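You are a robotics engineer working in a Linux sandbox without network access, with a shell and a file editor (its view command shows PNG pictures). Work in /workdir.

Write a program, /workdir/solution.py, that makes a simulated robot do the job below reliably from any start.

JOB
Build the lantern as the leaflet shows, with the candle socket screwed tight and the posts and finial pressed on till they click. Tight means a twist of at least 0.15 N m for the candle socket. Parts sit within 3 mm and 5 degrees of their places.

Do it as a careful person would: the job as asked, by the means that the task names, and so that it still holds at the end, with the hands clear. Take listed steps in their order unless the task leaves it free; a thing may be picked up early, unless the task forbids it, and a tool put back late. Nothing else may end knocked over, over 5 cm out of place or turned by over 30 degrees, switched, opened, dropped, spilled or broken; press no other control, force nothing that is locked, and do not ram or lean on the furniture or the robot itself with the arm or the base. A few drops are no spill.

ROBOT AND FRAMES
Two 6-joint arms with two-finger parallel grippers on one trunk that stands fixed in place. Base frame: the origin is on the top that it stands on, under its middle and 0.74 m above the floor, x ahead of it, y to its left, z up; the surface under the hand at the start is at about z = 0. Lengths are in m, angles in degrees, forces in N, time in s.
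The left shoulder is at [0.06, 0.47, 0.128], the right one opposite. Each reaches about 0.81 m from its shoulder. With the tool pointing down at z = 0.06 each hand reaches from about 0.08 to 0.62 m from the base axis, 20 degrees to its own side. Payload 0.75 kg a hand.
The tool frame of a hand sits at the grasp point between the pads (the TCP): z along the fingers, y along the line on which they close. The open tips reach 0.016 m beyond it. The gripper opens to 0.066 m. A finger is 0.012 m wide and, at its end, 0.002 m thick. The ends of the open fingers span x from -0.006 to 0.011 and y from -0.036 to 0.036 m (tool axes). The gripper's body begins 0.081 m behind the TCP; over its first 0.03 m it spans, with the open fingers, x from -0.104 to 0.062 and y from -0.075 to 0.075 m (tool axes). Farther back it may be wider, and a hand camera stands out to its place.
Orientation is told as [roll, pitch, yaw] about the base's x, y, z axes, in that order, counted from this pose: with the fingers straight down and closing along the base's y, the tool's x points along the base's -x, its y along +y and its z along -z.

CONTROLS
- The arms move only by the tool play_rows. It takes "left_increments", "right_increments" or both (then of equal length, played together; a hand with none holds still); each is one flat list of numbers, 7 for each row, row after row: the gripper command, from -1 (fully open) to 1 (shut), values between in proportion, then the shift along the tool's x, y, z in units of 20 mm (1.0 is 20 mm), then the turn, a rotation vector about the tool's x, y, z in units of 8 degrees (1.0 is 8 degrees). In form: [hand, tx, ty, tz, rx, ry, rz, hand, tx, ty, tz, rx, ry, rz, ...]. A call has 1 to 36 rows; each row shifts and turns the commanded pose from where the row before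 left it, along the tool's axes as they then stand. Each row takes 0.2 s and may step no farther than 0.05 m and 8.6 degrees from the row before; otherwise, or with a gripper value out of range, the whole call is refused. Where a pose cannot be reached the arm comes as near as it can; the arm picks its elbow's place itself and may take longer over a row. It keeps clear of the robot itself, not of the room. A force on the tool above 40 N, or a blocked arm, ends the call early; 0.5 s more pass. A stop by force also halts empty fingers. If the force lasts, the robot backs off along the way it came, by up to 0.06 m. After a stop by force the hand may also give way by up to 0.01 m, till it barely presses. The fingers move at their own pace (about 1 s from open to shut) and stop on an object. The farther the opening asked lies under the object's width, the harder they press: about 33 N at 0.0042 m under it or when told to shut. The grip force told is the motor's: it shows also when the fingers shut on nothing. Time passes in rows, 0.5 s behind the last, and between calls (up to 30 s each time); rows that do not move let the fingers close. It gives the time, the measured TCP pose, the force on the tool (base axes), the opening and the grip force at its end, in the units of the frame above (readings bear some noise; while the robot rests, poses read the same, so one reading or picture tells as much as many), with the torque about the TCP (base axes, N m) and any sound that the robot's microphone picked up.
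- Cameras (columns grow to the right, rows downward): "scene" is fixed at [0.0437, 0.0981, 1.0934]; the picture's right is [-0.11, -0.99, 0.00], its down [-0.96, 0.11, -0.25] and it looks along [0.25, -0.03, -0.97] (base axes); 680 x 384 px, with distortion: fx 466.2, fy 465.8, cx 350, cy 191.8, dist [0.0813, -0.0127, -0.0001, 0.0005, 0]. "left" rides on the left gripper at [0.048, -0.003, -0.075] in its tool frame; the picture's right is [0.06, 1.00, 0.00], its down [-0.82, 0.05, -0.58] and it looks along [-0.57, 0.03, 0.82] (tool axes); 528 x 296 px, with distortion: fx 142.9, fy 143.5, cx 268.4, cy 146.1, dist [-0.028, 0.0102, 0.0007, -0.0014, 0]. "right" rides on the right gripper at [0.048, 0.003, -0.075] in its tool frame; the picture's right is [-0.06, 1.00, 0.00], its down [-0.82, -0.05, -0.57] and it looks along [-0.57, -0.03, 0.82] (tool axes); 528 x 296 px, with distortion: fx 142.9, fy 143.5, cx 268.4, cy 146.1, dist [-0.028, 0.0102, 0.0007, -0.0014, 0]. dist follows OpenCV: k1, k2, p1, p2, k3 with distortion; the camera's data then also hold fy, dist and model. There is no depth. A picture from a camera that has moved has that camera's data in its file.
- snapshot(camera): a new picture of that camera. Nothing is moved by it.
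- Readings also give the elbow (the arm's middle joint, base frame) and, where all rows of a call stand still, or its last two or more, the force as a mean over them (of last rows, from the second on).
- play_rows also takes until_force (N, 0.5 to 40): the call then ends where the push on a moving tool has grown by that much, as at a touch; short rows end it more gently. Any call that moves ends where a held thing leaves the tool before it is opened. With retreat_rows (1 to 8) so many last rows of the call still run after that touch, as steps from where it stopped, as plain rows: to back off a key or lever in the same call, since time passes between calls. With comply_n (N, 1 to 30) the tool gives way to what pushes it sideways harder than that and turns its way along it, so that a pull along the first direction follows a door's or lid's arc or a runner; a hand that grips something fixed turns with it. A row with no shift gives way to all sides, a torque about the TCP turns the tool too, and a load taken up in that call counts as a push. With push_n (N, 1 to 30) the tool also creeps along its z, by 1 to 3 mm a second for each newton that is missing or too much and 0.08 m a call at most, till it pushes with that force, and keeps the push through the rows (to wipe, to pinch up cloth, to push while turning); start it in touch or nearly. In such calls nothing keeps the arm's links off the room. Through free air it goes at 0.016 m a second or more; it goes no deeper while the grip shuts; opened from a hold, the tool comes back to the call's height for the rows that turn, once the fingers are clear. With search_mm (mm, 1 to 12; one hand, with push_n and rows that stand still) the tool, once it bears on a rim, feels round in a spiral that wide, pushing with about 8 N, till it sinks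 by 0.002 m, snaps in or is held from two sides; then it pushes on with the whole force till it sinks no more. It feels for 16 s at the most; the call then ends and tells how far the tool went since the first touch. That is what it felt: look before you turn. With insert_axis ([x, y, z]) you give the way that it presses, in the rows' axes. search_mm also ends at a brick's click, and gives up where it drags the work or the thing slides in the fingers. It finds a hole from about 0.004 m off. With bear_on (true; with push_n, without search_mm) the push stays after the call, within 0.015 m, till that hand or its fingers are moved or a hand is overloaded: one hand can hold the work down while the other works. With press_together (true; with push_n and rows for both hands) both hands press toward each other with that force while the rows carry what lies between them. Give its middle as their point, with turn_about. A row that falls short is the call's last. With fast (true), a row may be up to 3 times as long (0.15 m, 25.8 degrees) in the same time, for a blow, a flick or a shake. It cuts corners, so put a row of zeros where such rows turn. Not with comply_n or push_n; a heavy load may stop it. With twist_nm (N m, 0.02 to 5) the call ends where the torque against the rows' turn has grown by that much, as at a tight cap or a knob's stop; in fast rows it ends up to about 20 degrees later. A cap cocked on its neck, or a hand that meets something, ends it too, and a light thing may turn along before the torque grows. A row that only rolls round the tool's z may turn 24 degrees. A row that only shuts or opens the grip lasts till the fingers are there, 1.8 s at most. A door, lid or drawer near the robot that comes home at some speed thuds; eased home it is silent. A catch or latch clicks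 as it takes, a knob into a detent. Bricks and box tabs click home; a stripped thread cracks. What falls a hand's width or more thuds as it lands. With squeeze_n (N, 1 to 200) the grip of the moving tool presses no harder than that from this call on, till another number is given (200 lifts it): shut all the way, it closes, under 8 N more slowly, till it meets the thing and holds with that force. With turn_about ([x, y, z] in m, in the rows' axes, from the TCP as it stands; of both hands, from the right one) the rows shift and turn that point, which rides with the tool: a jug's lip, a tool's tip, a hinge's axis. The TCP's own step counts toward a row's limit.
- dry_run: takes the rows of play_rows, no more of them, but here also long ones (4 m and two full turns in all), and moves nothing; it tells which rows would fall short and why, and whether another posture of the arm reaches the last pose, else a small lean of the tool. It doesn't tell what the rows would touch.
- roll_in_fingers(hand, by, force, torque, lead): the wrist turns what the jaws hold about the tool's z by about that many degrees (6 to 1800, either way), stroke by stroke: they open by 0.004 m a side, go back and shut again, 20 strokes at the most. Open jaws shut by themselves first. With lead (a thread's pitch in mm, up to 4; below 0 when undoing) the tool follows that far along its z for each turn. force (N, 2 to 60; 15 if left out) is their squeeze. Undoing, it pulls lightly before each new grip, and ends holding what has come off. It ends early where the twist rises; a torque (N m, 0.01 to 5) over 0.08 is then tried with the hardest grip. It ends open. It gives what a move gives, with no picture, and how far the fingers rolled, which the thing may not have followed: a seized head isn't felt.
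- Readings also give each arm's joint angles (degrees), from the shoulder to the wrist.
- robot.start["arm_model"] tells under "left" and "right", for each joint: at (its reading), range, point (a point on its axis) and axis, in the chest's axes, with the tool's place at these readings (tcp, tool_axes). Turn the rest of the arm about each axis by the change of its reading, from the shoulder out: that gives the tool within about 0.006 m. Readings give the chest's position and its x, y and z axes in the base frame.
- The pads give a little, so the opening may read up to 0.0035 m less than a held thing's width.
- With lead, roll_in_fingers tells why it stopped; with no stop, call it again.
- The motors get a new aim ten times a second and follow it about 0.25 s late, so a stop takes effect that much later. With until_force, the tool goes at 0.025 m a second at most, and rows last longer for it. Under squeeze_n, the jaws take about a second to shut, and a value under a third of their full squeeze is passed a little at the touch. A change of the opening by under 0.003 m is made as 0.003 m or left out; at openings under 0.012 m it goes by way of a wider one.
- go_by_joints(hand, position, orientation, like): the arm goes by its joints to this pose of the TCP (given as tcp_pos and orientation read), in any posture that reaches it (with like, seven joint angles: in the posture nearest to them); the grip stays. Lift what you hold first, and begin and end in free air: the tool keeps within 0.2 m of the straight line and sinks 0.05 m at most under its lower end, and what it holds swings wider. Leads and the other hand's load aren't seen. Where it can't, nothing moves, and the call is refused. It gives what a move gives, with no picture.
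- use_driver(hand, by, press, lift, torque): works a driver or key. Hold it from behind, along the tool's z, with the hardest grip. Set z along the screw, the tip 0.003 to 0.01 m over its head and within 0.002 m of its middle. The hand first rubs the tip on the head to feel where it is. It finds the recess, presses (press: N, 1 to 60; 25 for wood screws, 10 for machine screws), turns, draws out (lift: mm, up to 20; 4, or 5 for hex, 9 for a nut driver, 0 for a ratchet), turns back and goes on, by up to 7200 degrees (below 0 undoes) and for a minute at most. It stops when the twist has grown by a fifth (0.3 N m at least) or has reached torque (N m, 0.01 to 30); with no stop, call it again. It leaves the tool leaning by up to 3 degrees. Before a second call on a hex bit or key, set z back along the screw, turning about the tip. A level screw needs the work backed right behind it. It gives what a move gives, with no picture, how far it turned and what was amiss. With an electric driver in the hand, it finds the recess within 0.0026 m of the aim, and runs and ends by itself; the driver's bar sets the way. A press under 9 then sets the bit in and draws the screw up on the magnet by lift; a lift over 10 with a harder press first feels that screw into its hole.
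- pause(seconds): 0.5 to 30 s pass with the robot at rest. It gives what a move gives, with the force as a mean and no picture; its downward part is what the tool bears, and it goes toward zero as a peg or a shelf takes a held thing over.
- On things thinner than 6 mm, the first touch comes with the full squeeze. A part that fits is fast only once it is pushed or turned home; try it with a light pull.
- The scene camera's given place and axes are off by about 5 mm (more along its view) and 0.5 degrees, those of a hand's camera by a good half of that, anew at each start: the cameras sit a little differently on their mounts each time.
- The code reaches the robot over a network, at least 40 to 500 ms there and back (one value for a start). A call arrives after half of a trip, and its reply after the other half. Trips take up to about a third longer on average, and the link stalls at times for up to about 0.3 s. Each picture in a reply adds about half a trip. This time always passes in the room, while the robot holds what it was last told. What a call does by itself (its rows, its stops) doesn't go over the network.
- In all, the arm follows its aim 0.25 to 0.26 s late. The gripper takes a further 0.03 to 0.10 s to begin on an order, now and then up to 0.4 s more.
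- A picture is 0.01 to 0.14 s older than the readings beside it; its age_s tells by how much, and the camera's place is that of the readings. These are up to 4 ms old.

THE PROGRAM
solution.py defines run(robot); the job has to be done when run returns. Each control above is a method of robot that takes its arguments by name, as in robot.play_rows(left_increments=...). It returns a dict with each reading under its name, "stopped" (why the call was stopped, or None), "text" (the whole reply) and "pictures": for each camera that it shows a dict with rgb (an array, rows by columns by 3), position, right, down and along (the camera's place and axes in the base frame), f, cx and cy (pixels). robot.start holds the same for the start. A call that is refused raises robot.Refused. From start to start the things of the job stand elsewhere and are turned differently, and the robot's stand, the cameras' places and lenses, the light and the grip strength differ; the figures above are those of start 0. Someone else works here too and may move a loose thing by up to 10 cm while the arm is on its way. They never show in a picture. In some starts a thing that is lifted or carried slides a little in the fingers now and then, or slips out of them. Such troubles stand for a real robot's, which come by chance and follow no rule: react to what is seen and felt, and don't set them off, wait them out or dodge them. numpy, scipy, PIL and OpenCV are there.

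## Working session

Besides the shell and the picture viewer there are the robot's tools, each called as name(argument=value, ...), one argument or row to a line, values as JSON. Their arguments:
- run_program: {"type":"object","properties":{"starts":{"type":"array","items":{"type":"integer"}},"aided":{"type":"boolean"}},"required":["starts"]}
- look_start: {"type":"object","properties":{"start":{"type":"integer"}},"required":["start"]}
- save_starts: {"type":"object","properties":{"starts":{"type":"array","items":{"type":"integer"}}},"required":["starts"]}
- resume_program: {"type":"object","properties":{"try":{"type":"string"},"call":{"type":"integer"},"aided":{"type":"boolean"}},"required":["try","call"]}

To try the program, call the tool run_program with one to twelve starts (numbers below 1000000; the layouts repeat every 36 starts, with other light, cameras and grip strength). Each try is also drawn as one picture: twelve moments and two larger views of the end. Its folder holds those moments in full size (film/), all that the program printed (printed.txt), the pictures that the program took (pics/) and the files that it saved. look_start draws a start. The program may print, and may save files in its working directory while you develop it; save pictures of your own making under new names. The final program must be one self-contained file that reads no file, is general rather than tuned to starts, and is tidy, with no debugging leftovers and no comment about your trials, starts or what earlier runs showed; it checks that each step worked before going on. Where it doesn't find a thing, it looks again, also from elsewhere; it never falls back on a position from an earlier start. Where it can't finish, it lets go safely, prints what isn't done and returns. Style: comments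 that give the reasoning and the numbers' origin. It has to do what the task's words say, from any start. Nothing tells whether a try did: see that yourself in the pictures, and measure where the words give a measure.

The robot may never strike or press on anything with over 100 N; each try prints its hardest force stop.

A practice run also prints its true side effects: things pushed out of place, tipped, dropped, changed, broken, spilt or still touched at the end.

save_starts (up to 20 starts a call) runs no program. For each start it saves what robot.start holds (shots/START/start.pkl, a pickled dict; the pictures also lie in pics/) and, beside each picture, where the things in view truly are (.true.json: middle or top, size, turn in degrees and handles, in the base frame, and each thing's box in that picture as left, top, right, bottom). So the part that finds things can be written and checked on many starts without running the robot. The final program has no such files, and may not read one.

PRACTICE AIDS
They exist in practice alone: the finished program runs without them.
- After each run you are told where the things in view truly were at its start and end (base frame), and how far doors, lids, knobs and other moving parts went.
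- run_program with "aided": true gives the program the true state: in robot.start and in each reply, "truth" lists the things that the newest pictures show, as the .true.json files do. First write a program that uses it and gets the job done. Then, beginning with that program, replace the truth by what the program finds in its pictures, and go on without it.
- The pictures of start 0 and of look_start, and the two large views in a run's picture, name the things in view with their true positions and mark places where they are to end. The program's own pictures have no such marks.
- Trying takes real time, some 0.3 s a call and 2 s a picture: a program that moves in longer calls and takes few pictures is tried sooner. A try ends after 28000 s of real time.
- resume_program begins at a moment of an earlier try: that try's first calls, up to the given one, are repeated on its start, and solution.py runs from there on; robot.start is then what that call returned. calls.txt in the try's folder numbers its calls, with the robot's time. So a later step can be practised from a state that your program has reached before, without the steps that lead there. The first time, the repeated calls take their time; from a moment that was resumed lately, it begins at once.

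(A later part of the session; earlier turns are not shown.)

```bash
cd /workdir; ls; wc -l src/*; cat build.py
```

```text
__pycache__
build.py
cal1.pkl
cal1.py
cal2.py
cal3.py
cal4.py
dev_env.py
f1.txt
f2.txt
fd.py
feas.py
fitdims.py
geo0.py
lib0.py
lk.py
mont.py
pal.py
pics
reach.py
rect.py
runs
shots
solution.py
src
start0
t1.py
t10.py
t11.py
t12.py
t13.py
t14.py
t15.py
t16.py
t2.py
t3.py
t4.py
t5.py
t6.py
t7.py
t8.py
t9.py
tr.py
up.py
v
vis0.py
vv.pkl
  172 src/10_kin.py
  270 src/20_shapes.py
  363 src/30_vision.py
  216 src/40_motion.py
  155 src/50_plan.py
  108 src/70_job.py
   75 src/dev.py
   49 src/exp.py
   19 src/hyst.py
   18 src/wide.py
 1445 total
import glob,sys
parts=sorted(glob.glob('/workdir/src/[0-9]*.py'))+['/workdir/src/%s.py'%a for a in sys.argv[1:]]
s='\n\n'.join(open(p).read().strip('\n')+'\n' for p in parts)
compile(s,'solution.py','exec');open('/workdir/solution.py','w').write(s);print(len(s.splitlines()),'lines')
```

```bash
cd /workdir; cat src/10_kin.py src/20_shapes.py
```

```text
"""Builds the leaflet's lantern with two arms.

The parts are found by laying their outlines over the pictures. One Kalman filter holds the places
of all parts together with the errors of the arms' readings, so every picture also calibrates the
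arm that took it. Each part is then taken with a grip that reaches both the part and its place
clear of everything else, lined up by eye, set down by feel, and checked.

Poses are 4 x 4 matrices. Lengths are in m and angles in radians unless a name says otherwise.
"""
import collections
import functools
import itertools

import cv2
import numpy as np
from scipy.spatial import ConvexHull
from scipy.spatial.transform import Rotation

MM = 0.001
DEG = np.pi / 180
UP = np.array([0.0, 0.0, 1.0])
HANDS = ("left", "right")
OTHER = {"left": "right", "right": "left"}


class Trouble(Exception):
    """A step did not work; the text says what was seen or felt."""


# ---------------------------------------------------------------------------------- poses

def pose(position=(0, 0, 0), axes=None):
    result = np.eye(4)
    result[:3, 3] = position
    if axes is not None:
        result[:3, :3] = axes
    return result


def turn(axis, angle):
    """Rotation about axis 0, 1 or 2; an array of angles gives a stack of matrices."""
    angle = np.asarray(angle, float)
    i, j = (axis + 1) % 3, (axis + 2) % 3
    result = np.zeros(angle.shape + (3, 3))
    result[..., axis, axis] = 1
    result[..., i, i] = result[..., j, j] = np.cos(angle)
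    result[..., j, i] = np.sin(angle)
    result[..., i, j] = -np.sin(angle)
    return result


def spin(vector):
    return Rotation.from_rotvec(vector).as_matrix()


def spin_of(axes):
    return Rotation.from_matrix(axes).as_rotvec()


def inverse(frame):
    return pose(-frame[:3, 3] @ frame[:3, :3], frame[:3, :3].T)


def carry(frame, points):
    return np.asarray(points) @ frame[:3, :3].T + frame[:3, 3]


def nudged(frame, twist):
    """The frame shifted by twist[:3] and turned about its own origin by twist[3:]."""
    return pose(frame[:3, 3] + twist[:3], spin(twist[3:]) @ frame[:3, :3])


def raised(frames, height):
    result = np.array(frames)
    result[..., 2, 3] += height
    return result


def miss(frame, other):
    """Distance and angle between two poses."""
    return np.linalg.norm(frame[:3, 3] - other[:3, 3]), np.linalg.norm(spin_of(frame[:3, :3].T @ other[:3, :3]))


def lever(offset):
    """Turns the twist of a frame into that of a point fixed to it at this offset."""
    result = np.eye(6)
    result[:3, 3:] = np.cross(offset, np.eye(3))
    return result


def both(axes):
    return np.kron(np.eye(2), axes)


def unit(vector):
    return vector / (np.linalg.norm(vector, axis=-1, keepdims=True) + 1e-12)


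def heading(vector):
    return np.arctan2(vector[1], vector[0])


def angle_between(a, b):
    return np.arccos(np.clip(unit(a) @ unit(b), -1, 1))


# ---------------------------------------------------------------------------------- the arms

# The tool's axes at orientation [0, 0, 0]: fingers down, hand camera on the robot's side.
FINGERS_DOWN = np.diag([-1.0, 1.0, -1.0])
# Link lengths and joint ranges as robot.start["arm_model"] gives them; its third joint is fixed
# and left out. The two arms count their first, fourth and last joint in opposite senses.
SHOULDER = {"left": np.array([0.06, 0.47, 0.128]), "right": np.array([0.06, -0.47, 0.128])}
SENSE = {"left": -1.0, "right": 1.0}
UPPER_ARM = np.array([0.0596, 0.0, 0.300])
FOREARM, WRIST_TO_TCP = 0.300, 0.1997
# The ranges are narrowed by a few degrees, the size of the readings' error. A straight elbow
# (11 degrees) and a straight wrist (0) are kept away from, as rows cannot steer through them.
JOINT_LOW = np.array([-150, -95, 26, -165, 14, -170]) * DEG
JOINT_HIGH = np.array([150, 66, 168, 165, 121, 170]) * DEG


def links(hand, joints):
    """Poses of the upper arm, the forearm and the tool, for one row of joints or many."""
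    q = np.moveaxis(np.asarray(joints), -1, 0)
    sense = SENSE[hand]
    upper = turn(2, sense * q[0]) @ turn(1, q[1])
    fore = upper @ turn(1, q[2])
    tool = fore @ turn(2, sense * q[3]) @ turn(1, q[4]) @ turn(2, sense * q[5])
    elbow = SHOULDER[hand] + upper @ UPPER_ARM
    tcp = elbow + FOREARM * fore[..., 2] + WRIST_TO_TCP * tool[..., 2]
    frames = np.zeros((3,) + q.shape[1:] + (4, 4))
    frames[..., 3, 3] = 1
    for frame, axes, at in zip(frames, (upper, fore, tool), (SHOULDER[hand], elbow, tcp)):
        frame[..., :3, :3], frame[..., :3, 3] = axes, at
    return frames


def forward(hand, joints):
    return links(hand, joints)[2]


def jacobian(hand, joints):
    frames = forward(hand, joints + np.vstack([np.zeros(6), 1e-6 * np.eye(6)]))
    return np.hstack([frames[1:, :3, 3] - frames[0, :3, 3],
                      spin_of(frames[1:, :3, :3] @ frames[0, :3, :3].T)]).T / 1e-6


def solve(hand, tool):
    """Joints for one tool pose or many, elbow up and wrist bent down; ranges are not checked."""
    x, y, z = np.moveaxis(tool[..., :3, 3] - WRIST_TO_TCP * tool[..., :3, 2] - SHOULDER[hand], -1, 0)
    upper, kink = np.linalg.norm(UPPER_ARM), np.arctan2(UPPER_ARM[0], UPPER_ARM[2])
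    bend = np.arccos(np.clip((x * x + y * y + z * z - upper**2 - FOREARM**2) / (2 * upper * FOREARM), -1, 1))
    lean = np.arctan2(np.hypot(x, y), z) - np.arctan2(FOREARM * np.sin(bend), upper + FOREARM * np.cos(bend))
    rest = turn(1, -lean - bend) @ turn(2, -np.arctan2(y, x)) @ tool[..., :3, :3]
    sense = SENSE[hand]
    return np.stack([sense * np.arctan2(y, x), lean - kink, bend + kink,
                     sense * np.arctan2(rest[..., 1, 2], rest[..., 0, 2]), np.arccos(np.clip(rest[..., 2, 2], -1, 1)),
                     sense * np.arctan2(rest[..., 2, 1], -rest[..., 2, 0])], axis=-1)


def joint_room(joints):
    """How far the joint nearest to the end of its range is from it; below 0 is out of reach."""
    return np.minimum(joints - JOINT_LOW, JOINT_HIGH - joints).min(axis=-1)


def tool_axes(towards, lean):
    """Fingers leaning from straight down towards a heading. They close square to that heading,
    and the hand camera is on the side that they lean away from (for a lean below 0, on top)."""
    return turn(2, towards) @ turn(1, -lean) @ FINGERS_DOWN


# ---------------------------------------------------------------------------------- shapes

class Shape:
    """Convex pieces, each of one material. Sizes are given in mm."""

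    def __init__(self, creases=False):
        self.creases = creases      # whether edges within one material show well enough to use
        self.planes, self.materials, self.corners = [], [], []
        self.lines, self.rings, self.cones = [], [], []
        self.bulk = []              # (middle, half sizes) of what the arms have to keep clear of

    def piece(self, material, corners):
        corners = np.asarray(corners, float) * MM
        planes = ConvexHull(corners).equations
        self.planes.append(planes[np.unique(planes.round(5), axis=0, return_index=True)[1]])
        self.materials.append(MATERIALS.index(material))
        self.corners.append(corners)
        self.radius = np.linalg.norm(np.vstack(self.corners), axis=1).max()
        return self

    def box(self, material, half, low, high, at=(0, 0), top=None):
        """A block, or with the half sizes of its top a stump of a pyramid."""
        signs = np.array([(1, 1), (-1, 1), (-1, -1), (1, -1)])
        foot = np.c_[signs * half + at, [low] * 4]
        head = np.c_[signs * (half if top is None else top) + at, [high] * 4]
        self.lines += list(zip(head * MM, np.roll(head, 1, 0) * MM))
        if high - low > 0.5:        # anything thinner is a mark on a face: a hole or a groove
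            self.lines += list(zip(foot * MM, np.roll(foot, 1, 0) * MM)) + list(zip(foot * MM, head * MM))
        return self.piece(material, np.vstack([foot, head]))

    def lathe(self, material, profile, at=(0, 0)):
        """A turned piece from (radius, height) pairs, bottom up."""
        around = np.arange(16) * np.pi / 8
        for (r0, z0), (r1, z1) in zip(profile, profile[1:]):
            if z1 > z0:
                self.piece(material, [(at[0] + r * np.cos(a), at[1] + r * np.sin(a), z)
                                      for r, z in ((r0, z0), (r1, z1)) for a in around])
            if z1 - z0 > 0.5:
                self.cones.append(np.array([*at, r0, z0, r1, z1]) * MM)
        flat = profile[-1][1] - profile[0][1] <= 0.5
        self.rings += [np.array([*at, r, z]) * MM for r, z in profile[-1 if flat else 0:]]
        return self

    def bowl(self, material, section):
        """A hollow turned wall from its section: inner foot, inner rim, outer rim, outer foot."""
        for start in np.arange(16) * np.pi / 8:
            self.piece(material, [(1.01 * r * np.cos(a), 1.01 * r * np.sin(a), z)
                                  for r, z in section for a in (start, start + np.pi / 8)])
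        self.rings += [np.array([0, 0, r, z]) * MM for r, z in section[2:]]
        self.cones.append(np.array([0, 0, *section[3], *section[2]]) * MM)
        return self

    def fills(self, half, low, high, at=(0, 0)):
        """Room that the shape takes up: a block, or for a single half size a cylinder."""
        self.bulk.append((np.array([*at, (low + high) / 2]) * MM, np.append(half, (high - low) / 2) * MM))
        return self

    def outline(self, eye, step):
        """Points about a step apart on all edges as seen from the eye, with their directions."""
        lines = list(self.lines)
        for x, y, r0, z0, r1, z1 in self.cones:
            off = eye[:2] - (x, y)
            cosine = (r0 + (r1 - r0) * (eye[2] - z0) / (z1 - z0)) / (np.hypot(*off) + 1e-9)
            if abs(cosine) < 1:
                for a in heading(off) + np.arccos(cosine) * np.array([1, -1]):
                    lines.append([np.array([x + r * np.cos(a), y + r * np.sin(a), z])
                                  for r, z in ((r0, z0), (r1, z1))])
        points, directions = [], []
        for a, b in lines:
            count = int(np.clip(np.linalg.norm(b - a) / step, 1, 40))
            points.append(a + (np.arange(count)[:, None] + 0.75) / (count + 0.5) * (b - a))
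            directions.append(np.tile(unit(b - a), (count, 1)))
        for x, y, r, z in self.rings:
            count = int(np.clip(2 * np.pi * r / step, 6, 90))
            a = np.arange(count) * 2 * np.pi / count
            points.append(np.c_[x + r * np.cos(a), y + r * np.sin(a), np.full(count, z)])
            directions.append(np.c_[-np.sin(a), np.cos(a), np.zeros(count)])
        return np.vstack(points), np.vstack(directions)

    def cast(self, eye, rays, shrink=0.0):
        """Distance along each ray to the first piece (infinite for none), and its material."""
        depth, material = np.full(len(rays), np.inf), np.zeros(len(rays), int)
        for planes, kind in zip(self.planes, self.materials):
            height = planes[:, :3] @ eye + planes[:, 3] + shrink
            slope = rays @ planes[:, :3].T
            crossing = -height / np.where(np.abs(slope) < 1e-9, 1e-9, slope)
            enter = np.where(slope < -1e-9, crossing, 0).max(axis=1)
            leave = np.where(slope < -1e-9, np.inf, crossing).min(axis=1)
            hit = (enter < leave) & (enter < depth)
            depth[hit], material[hit] = enter[hit], kind
        return depth, material


# How each material looks: mean and spread of log green, log red/green and log green/blue, with
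# the table's own colour taken off. "robot" is never trusted as a backdrop.
PALETTE = {
    "table": ((0.00, 0.00, 0.00), (0.22, 0.03, 0.07)),
    "mahogany": ((-1.10, 0.47, 0.16), (0.30, 0.12, 0.14)),
    "hole": ((-2.30, 0.40, -0.05), (0.40, 0.22, 0.16)),
    "pine": ((-0.38, 0.22, 0.35), (0.32, 0.07, 0.11)),
    "groove": ((-1.30, 0.32, 0.44), (0.45, 0.11, 0.19)),
    "oak": ((-0.80, 0.31, 0.30), (0.55, 0.08, 0.13)),
    "brass": ((-0.70, 0.31, 0.76), (0.40, 0.09, 0.26)),
    "tin": ((-0.20, 0.02, 0.00), (0.38, 0.06, 0.14)),
    "tin wall": ((-0.55, 0.04, 0.04), (0.35, 0.04, 0.09)),
    "wax": ((0.05, 0.00, -0.04), (0.25, 0.04, 0.09)),
    "red": ((-1.50, 1.30, 0.08), (0.42, 0.30, 0.13)),
    "green": ((-0.60, -0.60, 0.62), (0.36, 0.22, 0.20)),
    "blue": ((-1.08, -0.30, -0.78), (0.28, 0.18, 0.18)),
    "yellow": ((-0.21, 0.17, 1.12), (0.24, 0.07, 0.26)),
    "red glass": ((-1.60, 1.03, 0.07), (0.75, 0.55, 0.16)),
    "green glass": ((-0.80, -0.10, 0.36), (0.50, 0.26, 0.28)),
    "blue glass": ((-1.25, 0.00, -0.48), (0.58, 0.20, 0.35)),
    "yellow glass": ((-0.55, 0.34, 1.09), (0.20, 0.09, 0.48)),
    "shelf": ((-0.70, 0.38, 0.65), (0.45, 0.08, 0.20)),
    "paper": ((0.05, -0.01, -0.14), (0.20, 0.03, 0.05)),
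    "finger": ((-1.60, 0.00, -0.10), (0.35, 0.10, 0.15)),
    "print": ((-0.87, 0.15, 0.24), (0.45, 0.25, 0.16)),
    "robot": ((0.00, 0.00, 0.00), (9.00, 9.00, 9.00)),
}
MATERIALS = list(PALETTE)
MOTLEY = ("print", "red glass", "green glass", "blue glass", "yellow glass")

# The parts, measured in the hand cameras' pictures. Each stands upright on its origin, as it does
# in the lantern, except that a post's origin is at its shoulder, over the tenon.
BASE_TOP, POST_OFFSET = 36 * MM, 55 * MM
CORNERS = ((1, 1), (-1, 1), (-1, -1), (1, -1))


def base_shape(step=17.5, top=36, stud=3.0, tip=48.5, half=78, hole=7.6, at=55):
    shape = Shape().box("mahogany", half, step, top).box("print", 84, 0, step - 3).box("mahogany", 84, step - 3, step)
    for x, y in CORNERS:
        shape.box("hole", hole, top, top + 0.05, at=(at * x, at * y))
    return shape.lathe("brass", [(stud, top), (stud, tip), (1.5, 52)]).fills((84, 84), 0, 36).fills(3, 36, 52)


def dish_shape(foot=24, rim=27.5, high=12, wall=1.3, floor=2, inner=23.4, hole=3.6):
    shape = Shape(creases=True).lathe("tin", [(inner, floor - 0.4), (inner, floor)])
    shape.bowl("tin wall", [(inner, floor), (rim - wall, high), (rim, high), (foot, 0)])
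    return shape.lathe("table", [(hole, floor), (hole, floor + 0.05)]).fills(27.5, 0, 12)


def socket_shape(stem=8.8, neck=16.7, shoulder=19, cup=14.2, high=38.8):
    shape = Shape().lathe("brass", [(stem, 0), (stem, neck), (cup, shoulder), (cup, high)])
    return shape.lathe("groove", [(10.5, high), (10.5, high + 0.05)]).fills(14.3, 18, 39).fills(9, 0, 18)


def candle_shape(radius=10, high=55.5):
    return Shape(creases=True).lathe("wax", [(radius, 0), (radius, high)]).fills(10, 0, 61)


def post_shape(half=11.5, high=130, peg=4.3, tip=141, groove=2.5):
    shape = Shape(creases=True).box("pine", half, 0, high).box("pine", 6.5, -14, 0)
    shape.box("groove", (half + 0.05, groove), 0.1, high - 8).box("groove", (groove, half + 0.05), 0.1, high - 8)
    return shape.lathe("pine", [(peg, high), (peg, high + 5), (1.5, tip)]).fills((11.5, 11.5), 0, 130).fills(5, -14, 141)


def pane_shape(colour, half=48, thick=2, high=128, border=11):
    shape = Shape().box(colour + " glass", (half - border, 0.6), border, high - border)
    for side in (1, -1):
        shape.box(colour, (border / 2, thick), 0, high, at=(side * (half - border / 2), 0))
    shape.box(colour, (half - border, thick), 0, border).box(colour, (half - border, thick), high - border, high)
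    return shape.fills((48, 2), 0, 128)


def frame_shape(outer=71.8, inner=40.2, high=12.5, hole=5):
    shape = Shape()
    middle, bar = (outer + inner) / 2, (outer - inner) / 2
    for side in (1, -1):
        for half, at in (((outer, bar), (0, side * middle)), ((bar, inner), (side * middle, 0))):
            shape.box("mahogany", half, 0, high, at).fills(half, 0, high, at)
    for x, y in CORNERS:
        shape.lathe("hole", [(hole, high), (hole, high + 0.05)], at=(55 * x, 55 * y))
    return shape


def roof_shape(eaves=66, low=12, ridge=16, high=48, chimney=15.9, cap=67.5, pin=3.7, lip=38):
    shape = Shape(creases=True).box("tin", eaves, low, high, top=ridge).box("tin", lip, 0, low)
    shape.lathe("tin", [(chimney, high), (chimney, cap)]).lathe("brass", [(pin, cap), (pin, 75), (1.2, 79)])
    for half, bottom in ((66, 12), (53, 21), (41, 30), (28, 39)):
        shape.fills((half, half), bottom, bottom + 9)
    return shape.fills((lip, lip), 0, 12).fills(16, 48, 68).fills(4, 68, 79)


def finial_shape(collar=10.8, neck=12, belly=13.9, waist=19.4, upper=10.7, shoulder=29.1, crown=2, high=34):
    profile = [(collar, 0), (collar, neck), (belly, waist), (upper, shoulder), (crown, high)]
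    return Shape().lathe("red", profile).fills(14, 0, 34)


def holder_shape(long=108, wide=24.3, step=6, high=24):
    return Shape().box("oak", (108, 30), 0, step).box("oak", (long, wide), step, high).fills((108, 30), 0, 24)


def rack_shape(step=8, high=34, cheek=6.0, half=39):
    shape = Shape().box("oak", (40, 90), 0, step)
    for slot, side in itertools.product(PANE_SLOTS, (1, -1)):
        shape.box("oak", (half, cheek / 2), step, high, at=(0, slot / MM + side * (2.5 + cheek / 2)))
    return shape.fills((40, 90), 0, 34)


def shelves_shape(gap=260, wide=421, deep=215, high=115, slab=14):
    """The two shelves at the back of the table; the origin lies midway between their fronts."""
    shape = Shape().fills((20, 900), 0, 900, at=(deep + 30, 0))     # the wall behind them
    for side in (1, -1):
        at = (deep / 2, side * (gap + wide / 2))
        shape.box("shelf", (deep / 2, wide / 2), high - slab, high, at).fills((deep / 2, wide / 2), 0, high, at)
        for y in np.linspace(gap + 7, gap + wide - 7, 4):
            shape.box("shelf", (deep / 2 - 2, 6), 0, high - slab, at=(deep / 2, side * y))
        shape.fills((45, 140), high, high + 85, at=(105, side * (gap + 280)))   # their tins
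    return shape


def leaflet_shape(half=210, high=305):
    return Shape().box("paper", (1, half), 0, high).fills((30, half), 0, high, at=(28, 0))


# Where the posts stand along their holder's x and the panes along their rack's y.
POST_SLOTS = np.array([-84, -28, 28, 84]) * MM
PANE_SLOTS = np.array([-69, -23, 23, 69]) * MM


def finger_shape(width, tip=16, near=8.3, far=-1.5, root=-28, flare=7.6, slope=25, side=19.8):
    """The two fingers' sharp edges in the tool frame, which show where the hand camera sits."""
    shape = Shape()
    for s in (1, -1):
        def at(x, y, z):
            return np.array([x, s * (width / MM / 2 + y), z])
        a, b, c, d = at(near, 0, tip), at(far, 0, tip), at(root, flare, -55), at(side, slope, -40)
        shape.piece("finger", [a, b, c, d, at(near, 1.5, tip), at(far, 1.5, tip), at(root, slope, -55)])
        shape.lines += [(a * MM, b * MM), (b * MM, (b + 0.85 * (c - b)) * MM),
                        (at(near, 1.5, tip) * MM, (0.4 * at(near, 1.5, tip) + 0.6 * d) * MM)]
    return shape


@functools.lru_cache(None)
def hand_shape(width):
    """What the hand hides, with a millimetre or two to spare."""
    shape = Shape()
    for s in (1, -1):
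        for sections in (((17.5, -5.5, 7, -0.7, 4), (-40, -25, 20, -0.7, 27), (-58, -33, 22, -0.7, 28)),
                         ((-38, -30, 22, 2, 27), (-47, -33, 29.5, 2, 27.5), (-57, -33, 29.5, 2, 27.5),
                          (-80, -33, 20, 2, 28))):
            shape.piece("robot", [(x, s * (width / MM / 2 + y), z) for z, x0, x1, y0, y1 in sections
                                  for x in (x0, x1) for y in (y0, y1)])
    for half, low, high, x in (((28, 80), -98, -74, -6), ((44, 44), -225, -95, 0), ((40, 30), -138, -88, -80)):
        shape.box("robot", half, low, high, at=(x, 0)).fills(half, low, high, at=(x, 0))
    reach = width / MM / 2
    return shape.fills((14, reach + 14), -15, 17).fills((30, reach + 27), -75, -15).fills((22, 14), -110, -66, at=(42, 0))


def limb_shapes():
    """Upper arm and forearm, each in its own frame, stout enough to cover their motors."""
    upper, fore = Shape(), Shape()
    for limb, half, low, high, x in ((upper, (35, 55), -30, 320, 0), (upper, (60, 55), 260, 345, 35),
                                     (fore, (35, 55), -30, 90, 0), (fore, (30, 30), 90, 210, 0),
                                     (fore, (40, 45), 200, 335, 0)):
        limb.box("robot", half, low, high, at=(x, 0)).fills(half, low, high, at=(x, 0))
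    return upper, fore


def stand_shape():
    """The arms' feet and the pole between them, in the base frame."""
    shape = Shape().lathe("robot", [(58, 0), (58, 30), (40, 90)]).fills(58, 0, 90)
    shape.piece("robot", [(x + dx, y, z) for x, z in ((0, 60), (-40, 600)) for dx in (-24, 24) for y in (-24, 24)])
    for y in (470, -470):
        shape.lathe("robot", [(105, 0), (105, 15), (70, 15), (60, 130)], at=(60, y))
        shape.box("robot", (60, 45), 0, 50, at=(-60, y)).fills(105, 0, 15, at=(60, y)).fills(68, 0, 150, at=(60, y))
    return shape.fills((40, 25), 90, 700, at=(-15, 0))
```

```bash
cd /workdir; cat src/30_vision.py
```

```text
# ---------------------------------------------------------------------------------- pictures

class Picture:
    def __init__(self, camera, data):
        self.camera = camera
        left, _, right = np.linalg.svd(np.array([data["right"], data["down"], data["along"]]).T)
        self.given = pose(data["position"], left @ right)
        self.focal = np.array([data["f"], data.get("fy", data["f"])])
        self.centre = np.array([data["cx"], data["cy"]])
        self.dist = np.array(data.get("dist", [0] * 5), float)
        self.rgb = np.asarray(data["rgb"], np.float32)
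        self.light = (self.rgb / 255) ** 2.2    # a blurred edge is symmetric in light, not in levels
        self.size = np.array(self.rgb.shape[1::-1])
        self.tint = self.tints(0.6)

    def tints(self, blur):
        """The three colour measures of the palette. Their steps across an edge do not depend on the
        light's strength or cast; the 12 keeps the grain of dark pixels from counting as colour."""
        r, g, b = np.moveaxis(np.log(cv2.GaussianBlur(self.rgb, (0, 0), blur) + 12), 2, 0)
        return np.dstack([g, r - g, g - b])

    def pixels(self, points):
        """Where points given in the camera's frame show."""
        x, y = np.moveaxis(points[..., :2] / np.maximum(points[..., 2:], 1e-3), -1, 0)
        r2 = np.minimum(x * x + y * y, 6)
        k1, k2, p1, p2, k3 = self.dist
        gain = 1 + r2 * (k1 + r2 * (k2 + r2 * k3))
        return np.stack([x * gain + 2 * p1 * x * y + p2 * (r2 + 2 * x * x),
                         y * gain + p1 * (r2 + 2 * y * y) + 2 * p2 * x * y], -1) * self.focal + self.centre

    def rays(self, pixels):
        """Unit directions of pixels, in the camera's frame."""
        matrix = np.array([[self.focal[0], 0, self.centre[0]], [0, self.focal[1], self.centre[1]], [0, 0, 1]])
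        flat = cv2.undistortPointsIter(np.asarray(pixels, float).reshape(-1, 1, 2), matrix, self.dist,
                                       None, None, (cv2.TERM_CRITERIA_COUNT, 12, 0)).reshape(-1, 2)
        return unit(np.c_[flat, np.ones(len(flat))])

    def inside(self, pixels, margin=4):
        return ((pixels > margin) & (pixels < self.size - 1 - margin)).all(axis=-1)


def sample(image, pixels, mode=cv2.INTER_LINEAR):
    """Values of an image at a two-dimensional array of pixels."""
    return cv2.remap(image, pixels.astype(np.float32), None, mode, borderMode=cv2.BORDER_REPLICATE)


def step_tests():
    """For each pair of materials, the weights that turn the colour step between them into 1 and no
    step into 0 (Fisher's discriminant), and whether the two differ enough to tell its sign."""
    mean, spread = (np.array([entry[i] for entry in PALETTE.values()]) for i in (0, 1))
    step = mean[:, None] - mean[None]
    variance = spread[:, None] ** 2 + spread[None] ** 2
    distinct = (step**2 / variance).sum(axis=2)
    return step / variance / np.maximum(distinct, 1e-6)[..., None], distinct > 1.6**2


STEP_WEIGHTS, STEP_SIGNED = step_tests()


def first_hits(scene, eye, rays, shrink=0.0):
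    """Distance to and material of what each ray meets first among (shape, pose) pairs."""
    depth, material = np.full(len(rays), np.inf), np.zeros(len(rays), int)
    for shape, frame in scene:
        offset = frame[:3, 3] - eye
        near = np.flatnonzero(np.linalg.norm(np.cross(rays, offset), axis=1) < shape.radius)
        if len(near):
            d, m = shape.cast(-offset @ frame[:3, :3], rays[near] @ frame[:3, :3], shrink)
            closer = d < depth[near]
            depth[near[closer]], material[near[closer]] = d[closer], m[closer]
    return depth, material


class Edges:
    """The edges of one shape that a picture should show, with the colour step expected at each."""
    SIDE = 1.25     # px to either side of an edge at which its colours are read: just past the blur

    def __init__(self, picture, camera, shape, frame, scene):
        self.picture = picture
        eye = camera[:3, 3]
        step = 2.5 * max(np.linalg.norm(frame[:3, 3] - eye) - shape.radius / 2, 0.07) / picture.focal[0]
        self.local, self.along = shape.outline(carry(inverse(frame), eye), step)
        self.index = np.arange(len(self.local))
        self.project(camera, frame)
        self.keep(picture.inside(self.pixel) & (self.seen[:, 2] > 0.015) & (self.stretch > 0.25))
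        if len(self):
            rays = carry(frame, self.local) - eye
            self.keep(first_hits(scene, eye, unit(rays), 0.3 * MM)[0] > np.linalg.norm(rays, axis=1))
        self.signed, self.weights = np.zeros(len(self), bool), np.zeros((len(self), 3))
        self.crease = self.signed
        if len(self):
            sides = np.vstack([self.pixel + self.SIDE * self.normal, self.pixel - self.SIDE * self.normal])
            a, b = first_hits(scene, eye, picture.rays(sides) @ camera[:3, :3].T)[1].reshape(2, -1)
            self.signed, self.weights, self.crease = STEP_SIGNED[a, b], STEP_WEIGHTS[a, b], a == b
            self.between = np.c_[a, b]
            own = np.isin(self.between, shape.materials).any(axis=1)
            vague = [MATERIALS.index("robot")] + [kind for kind in shape.materials if MATERIALS[kind] in MOTLEY]
            self.keep(own & ~np.isin(self.between, vague).any(axis=1) & (shape.creases | ~self.crease))

    def __len__(self):
        return len(self.local)

    def keep(self, which):
        for name, value in list(vars(self).items()):
            if isinstance(value, np.ndarray):
                setattr(self, name, value[which])

    def project(self, camera, frame):
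        """Pixels and normals of the edges, and how the pixels move with a twist of the shape."""
        relative = inverse(camera) @ frame
        self.seen = carry(relative, self.local)
        self.pixel = self.picture.pixels(self.seen)
        slope = np.stack([self.picture.pixels(self.seen + 1e-5 * axis) - self.pixel
                          for axis in camera[:3, :3]], axis=2) / 1e-5
        arm = self.local @ frame[:3, :3].T
        self.motion = np.concatenate([slope, np.cross(arm[:, None], slope)], axis=2)
        tangent = np.einsum("nij,nj->ni", slope, self.along @ frame[:3, :3].T)
        self.stretch = np.linalg.norm(tangent, axis=1) * self.seen[:, 2] / self.picture.focal[0]
        self.normal = unit(tangent)[:, ::-1] * (-1, 1)

    def response(self, tint, pixels, side):
        """How much of the expected step shows (1 is all) for rows of trial pixels, one per edge."""
        step = sample(tint, pixels + side * self.normal) - sample(tint, pixels - side * self.normal)
        # Where the sign is unknown, a step of a fifth in brightness or a tenth in hue counts in full.
        plain = np.linalg.norm(step * (5, 10, 8), axis=2)
        return np.where(self.signed, (step * self.weights).sum(axis=2), plain)

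    def score(self, tint, pixels, side):
        full = np.where(self.signed, 1.0, np.where(self.crease, 0.3, 0.7))
        return np.clip(self.response(tint, pixels, side), -0.3, 1) @ full / full.sum()

    def measure(self, reach):
        """Offset in px of each edge along its normal, to a fraction of a pixel, and the trust in it."""
        offsets = np.arange(-reach - 0.75, reach + 0.76, 0.25)
        line = self.pixel + offsets[:, None, None] * self.normal
        across = 0.7 * self.normal[:, ::-1] * (1, -1)
        light = sum(sample(self.picture.light, line + k * across, cv2.INTER_CUBIC) for k in (-1, 0, 1)) / 3
        slope = np.linalg.norm(light[4:] - light[:-4], axis=2)
        levels = 255 * np.maximum(light, 0) ** (1 / 2.2)
        contrast = np.linalg.norm(levels[5:-1] - levels[1:-5], axis=2)
        peak = (slope[1:-1] >= slope[:-2]) & (slope[1:-1] > slope[2:])
        offsets = offsets[3:-3]
        trust = np.clip(self.response(self.picture.tint, line[3:-3], self.SIDE) / 0.6, 0, 1) * peak
        trust *= np.clip(contrast / 8, 0, 1)        # the grain alone makes slopes of 2 to 4 levels
        best = (trust * np.sqrt(contrast) * np.exp(-(offsets[:, None] / reach) ** 2)).argmax(axis=0)
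        each = np.arange(len(self))
        before, top, after = (slope[best + k, each] for k in range(3))
        fine = 0.125 * (before - after) / np.minimum(before - 2 * top + after, -1e-9)
        return offsets[best] + np.clip(fine, -0.2, 0.2), trust[best, each]


# ---------------------------------------------------------------------------------- what is where

class Body:
    """A thing with a pose relative to its parent: the table (None), a hand, or another body."""

    def __init__(self, name, shape, block):
        self.name, self.shape, self.block = name, shape, block
        self.parent, self.local = None, None        # no pose until it is found


class World:
    """A Kalman filter over the poses of the things and the errors of arms and cameras."""
    # Joint offsets that turn the hand by the told 2 to 6 degrees; the wrist's are the largest.
    OFFSET = np.array([1.0, 0.8, 0.8, 2.2, 1.5, 2.2]) * DEG
    # What fixed offsets do not explain (sag and play); it is forgotten as the arm moves on.
    PLAY = np.array([0.7 * MM] * 3 + [0.2 * DEG] * 3)
    MOUNT = np.array([3 * MM] * 3 + [0.3 * DEG] * 3)
    SCENE = np.array([5 * MM, 5 * MM, 10 * MM] + [0.5 * DEG] * 3)

    def __init__(self, start):
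        self.state, self.spread = np.zeros(0), np.zeros((0, 0))
        self.bodies = {}
        self.random = np.random.default_rng(0)
        self.offset, self.play, self.mount, self.seat, self.joints, self.width = ({} for _ in range(6))
        for hand in HANDS:
            self.offset[hand], self.play[hand], self.mount[hand] = map(self.grow, (self.OFFSET, self.PLAY, self.MOUNT))
            self.seat[hand] = inverse(read_pose(start, hand)) @ Picture(hand, start["pictures"][hand]).given
            self.joints[hand] = solve(hand, read_pose(start, hand))
            self.width[hand] = start[hand + "_width"]
        self.mount["scene"] = self.grow(self.SCENE)
        self.seat["scene"] = Picture("scene", start["pictures"]["scene"]).given
        self.stand, self.limbs = stand_shape(), limb_shapes()

    def grow(self, sigma):
        count = len(self.state)
        self.state, self.spread = np.pad(self.state, (0, 6)), np.pad(self.spread, (0, 6))
        self.spread[count:, count:] = np.diag(np.square(sigma))
        return slice(count, count + 6)

    def add(self, name, shape):
        self.bodies[name] = Body(name, shape, self.grow(np.zeros(6)))
        return self.bodies[name]

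    def put(self, body, local, sigma, parent=None):
        """Starts a body's pose afresh."""
        body.local, body.parent = local, parent
        self.spread[body.block], self.spread[:, body.block] = 0, 0
        self.loosen(body, sigma)

    def loosen(self, body, sigma):
        """Allows for a shift and a turn, in the parent's axes; what a hand holds turns about the grip."""
        root = (lever(body.local[:3, 3]) if body.parent in HANDS else np.eye(6)) * sigma
        self.spread[body.block, body.block] += root @ root.T

    def read_joints(self, hand, joints):
        kept = np.exp(-np.abs(joints - self.joints[hand]).sum() / (40 * DEG))
        self.joints[hand], block = joints, self.play[hand]
        self.state[block] *= kept
        self.spread[block] *= kept
        self.spread[:, block] *= kept
        self.spread[block, block] += np.diag(self.PLAY**2) * (1 - kept**2)

    def locate(self, thing):
        """True pose of a body, a hand's tool or the table, and how it twists with the state."""
        slopes = np.zeros((6, len(self.state)))
        if thing is None:
            return np.eye(4), slopes
        if thing in HANDS:
            joints = self.joints[thing] + self.state[self.offset[thing]]
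            slopes[:, self.offset[thing]], slopes[:, self.play[thing]] = jacobian(thing, joints), np.eye(6)
            return nudged(forward(thing, joints), self.state[self.play[thing]]), slopes
        return self.riding(thing.parent, thing.local, thing.block)

    def riding(self, parent, local, block):
        carrier, slopes = self.locate(parent)
        frame = carrier @ local
        slopes = lever(frame[:3, 3] - carrier[:3, 3]) @ slopes
        slopes[:, block] += both(carrier[:3, :3])
        return frame, slopes

    def camera(self, name):
        block = self.mount[name]
        return self.riding(name if name in HANDS else None, nudged(self.seat[name], self.state[block]), block)

    def pose(self, thing):
        return self.locate(thing)[0]

    def relative(self, thing, other):
        """Slopes of one (pose, slopes) pair's twist against another's, in the base frame's axes."""
        return thing[1] - lever(thing[0][:3, 3] - other[0][:3, 3]) @ other[1]

    def hand_over(self, body, parent, sigma):
        """Gives a body a new parent where it now is; sigma is how far it may shift as that happens."""
        own, carrier = self.locate(body), self.locate(parent)
        change = np.eye(len(self.state))
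        change[body.block] = both(carrier[0][:3, :3].T) @ self.relative(own, carrier)
        self.spread = change @ self.spread @ change.T
        body.local, body.parent = inverse(carrier[0]) @ own[0], parent
        self.loosen(body, sigma)

    def correct(self, change):
        self.state += change
        for body in self.bodies.values():
            if body.local is not None:
                body.local = nudged(body.local, change[body.block])

    def joints_for(self, hand, tool):
        """The joint readings at which the tool truly has this pose."""
        play, tool = self.state[self.play[hand]], np.array(tool)
        tool[..., :3, :3] = spin(-play[3:]) @ tool[..., :3, :3]
        tool[..., :3, 3] -= play[:3]
        return solve(hand, tool) - self.state[self.offset[hand]]

    def links(self, hand, joints):
        return links(hand, joints + self.state[self.offset[hand]])

    def arm(self, hand, joints):
        """An arm's parts as (shape, pose) pairs."""
        return list(zip((*self.limbs, hand_shape(round(self.width[hand], 3))), self.links(hand, joints)))

    def load(self, hand):
        return next((body for body in self.bodies.values() if body.parent == hand and body.local is not None), None)

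    def scene(self, arms=HANDS, without=()):
        """All that can hide or hinder something, as (shape, pose) pairs."""
        things = [(body.shape, self.pose(body)) for body in self.bodies.values()
                  if body.local is not None and body not in without]
        for hand in arms:
            things += self.arm(hand, self.joints[hand])
        return things + [(self.stand, np.eye(4))]

    def search(self, edges, covariance):
        """The twist within the uncertainty at which the edges match best. Wide steps on a blurred
        picture come first, then ever finer ones round the best trials."""
        values, vectors = np.linalg.eigh(covariance)
        root = vectors * np.sqrt(np.maximum(values, 0))
        motion = edges.motion @ root
        wander = np.sqrt(np.square(motion).sum(axis=(1, 2)).mean())
        if wander < 0.7:
            return np.zeros(6)
        best, scale = np.zeros((1, 6)), 1.3
        while True:
            count = int(np.clip(60 * wander**2, 300, 5000)) if len(best) == 1 else 500
            trials = best[np.arange(count) % len(best)] + scale * self.random.normal(size=(count, 6))
            trials = np.vstack([best, trials])
            coarse = scale * wander > 3
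            tint = edges.picture.tints(1.2) if coarse else edges.picture.tint
            pixels = edges.pixel + np.einsum("nij,tj->tni", motion, trials)
            merit = edges.score(tint, pixels, 2.0 if coarse else edges.SIDE) - 0.004 * np.square(trials).sum(axis=1)
            best = trials[np.argsort(-merit)[:10]]
            scale *= 0.5
            if scale * wander < 0.3:
                return root @ best[0]

    def observe(self, picture, body, arms=HANDS, least=0.55):
        """Fits a body's edges to a picture and, if they match, lets the filter learn from it.
        Returns the share of edges that matched, or None if too little of the body is in view."""
        def view():
            camera, own = self.camera(picture.camera), self.locate(body)
            return camera[0], own[0], self.relative(own, camera)

        def visible(camera, frame):
            return Edges(picture, camera, body.shape, frame, self.scene(arms))

        camera, frame, slopes = view()
        edges = visible(camera, frame)
        if np.sum(~edges.crease) < 10:
            return None
        saved = self.state.copy(), [other.local for other in self.bodies.values()]
        covariance = slopes @ self.spread @ slopes.T + 1e-13 * np.eye(6)
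        edges.keep(self.random.permutation(len(edges))[:150])
        total = self.spread @ slopes.T @ np.linalg.solve(covariance, self.search(edges, covariance))
        self.correct(total)
        camera, frame, slopes = view()
        edges = visible(camera, frame)
        share = 0.0
        for reach in (2.5, 2.0, 1.5, 1.5) if np.sum(~edges.crease) >= 10 else ():
            offset, trust = edges.measure(reach)
            rows = np.einsum("ni,nij->nj", edges.normal, edges.motion)
            covariance = slopes @ self.spread @ slopes.T + 1e-13 * np.eye(6)
            # One edge point is good to 0.3 px, but neighbours err alike: 40 of them count at most.
            trust = trust * np.where(edges.crease, 0.4, 1)
            weight = trust / 0.3**2 / max(1, trust.sum() / 40)
            twist = np.zeros(6)
            for _ in range(4):
                robust = weight / (1 + ((offset - rows @ twist) / (0.25 * reach)) ** 2)
                information = rows.T @ (robust[:, None] * rows)
                pull = np.linalg.solve(np.eye(6) + information @ covariance,
                                       rows.T @ (robust * (offset + rows @ slopes @ total)))
                twist = covariance @ pull - slopes @ total
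            change = self.spread @ slopes.T @ pull - total
            total = total + change
            self.correct(change)
            share = np.mean(((np.abs(offset - rows @ twist) < 0.8) & (trust > 0.35))[~edges.crease])
            camera, frame, slopes = view()
            edges.project(camera, frame)
        # A fit over 6 sigma from what was known is taken for a false match.
        if share < least or pull @ covariance @ pull > 36:
            self.state = saved[0]
            for other, local in zip(self.bodies.values(), saved[1]):
                other.local = local
            return min(share, 0.99 * least)
        gain = self.spread @ slopes.T
        self.spread = self.spread - gain @ np.linalg.solve(np.eye(6) + information @ covariance, information) @ gain.T
        self.spread = (self.spread + self.spread.T) / 2
        return share


def read_pose(reply, hand):
    axes = Rotation.from_euler("xyz", reply[hand + "_orientation"], degrees=True).as_matrix()
    return pose(reply[hand + "_tcp_pos"], axes @ FINGERS_DOWN)
```

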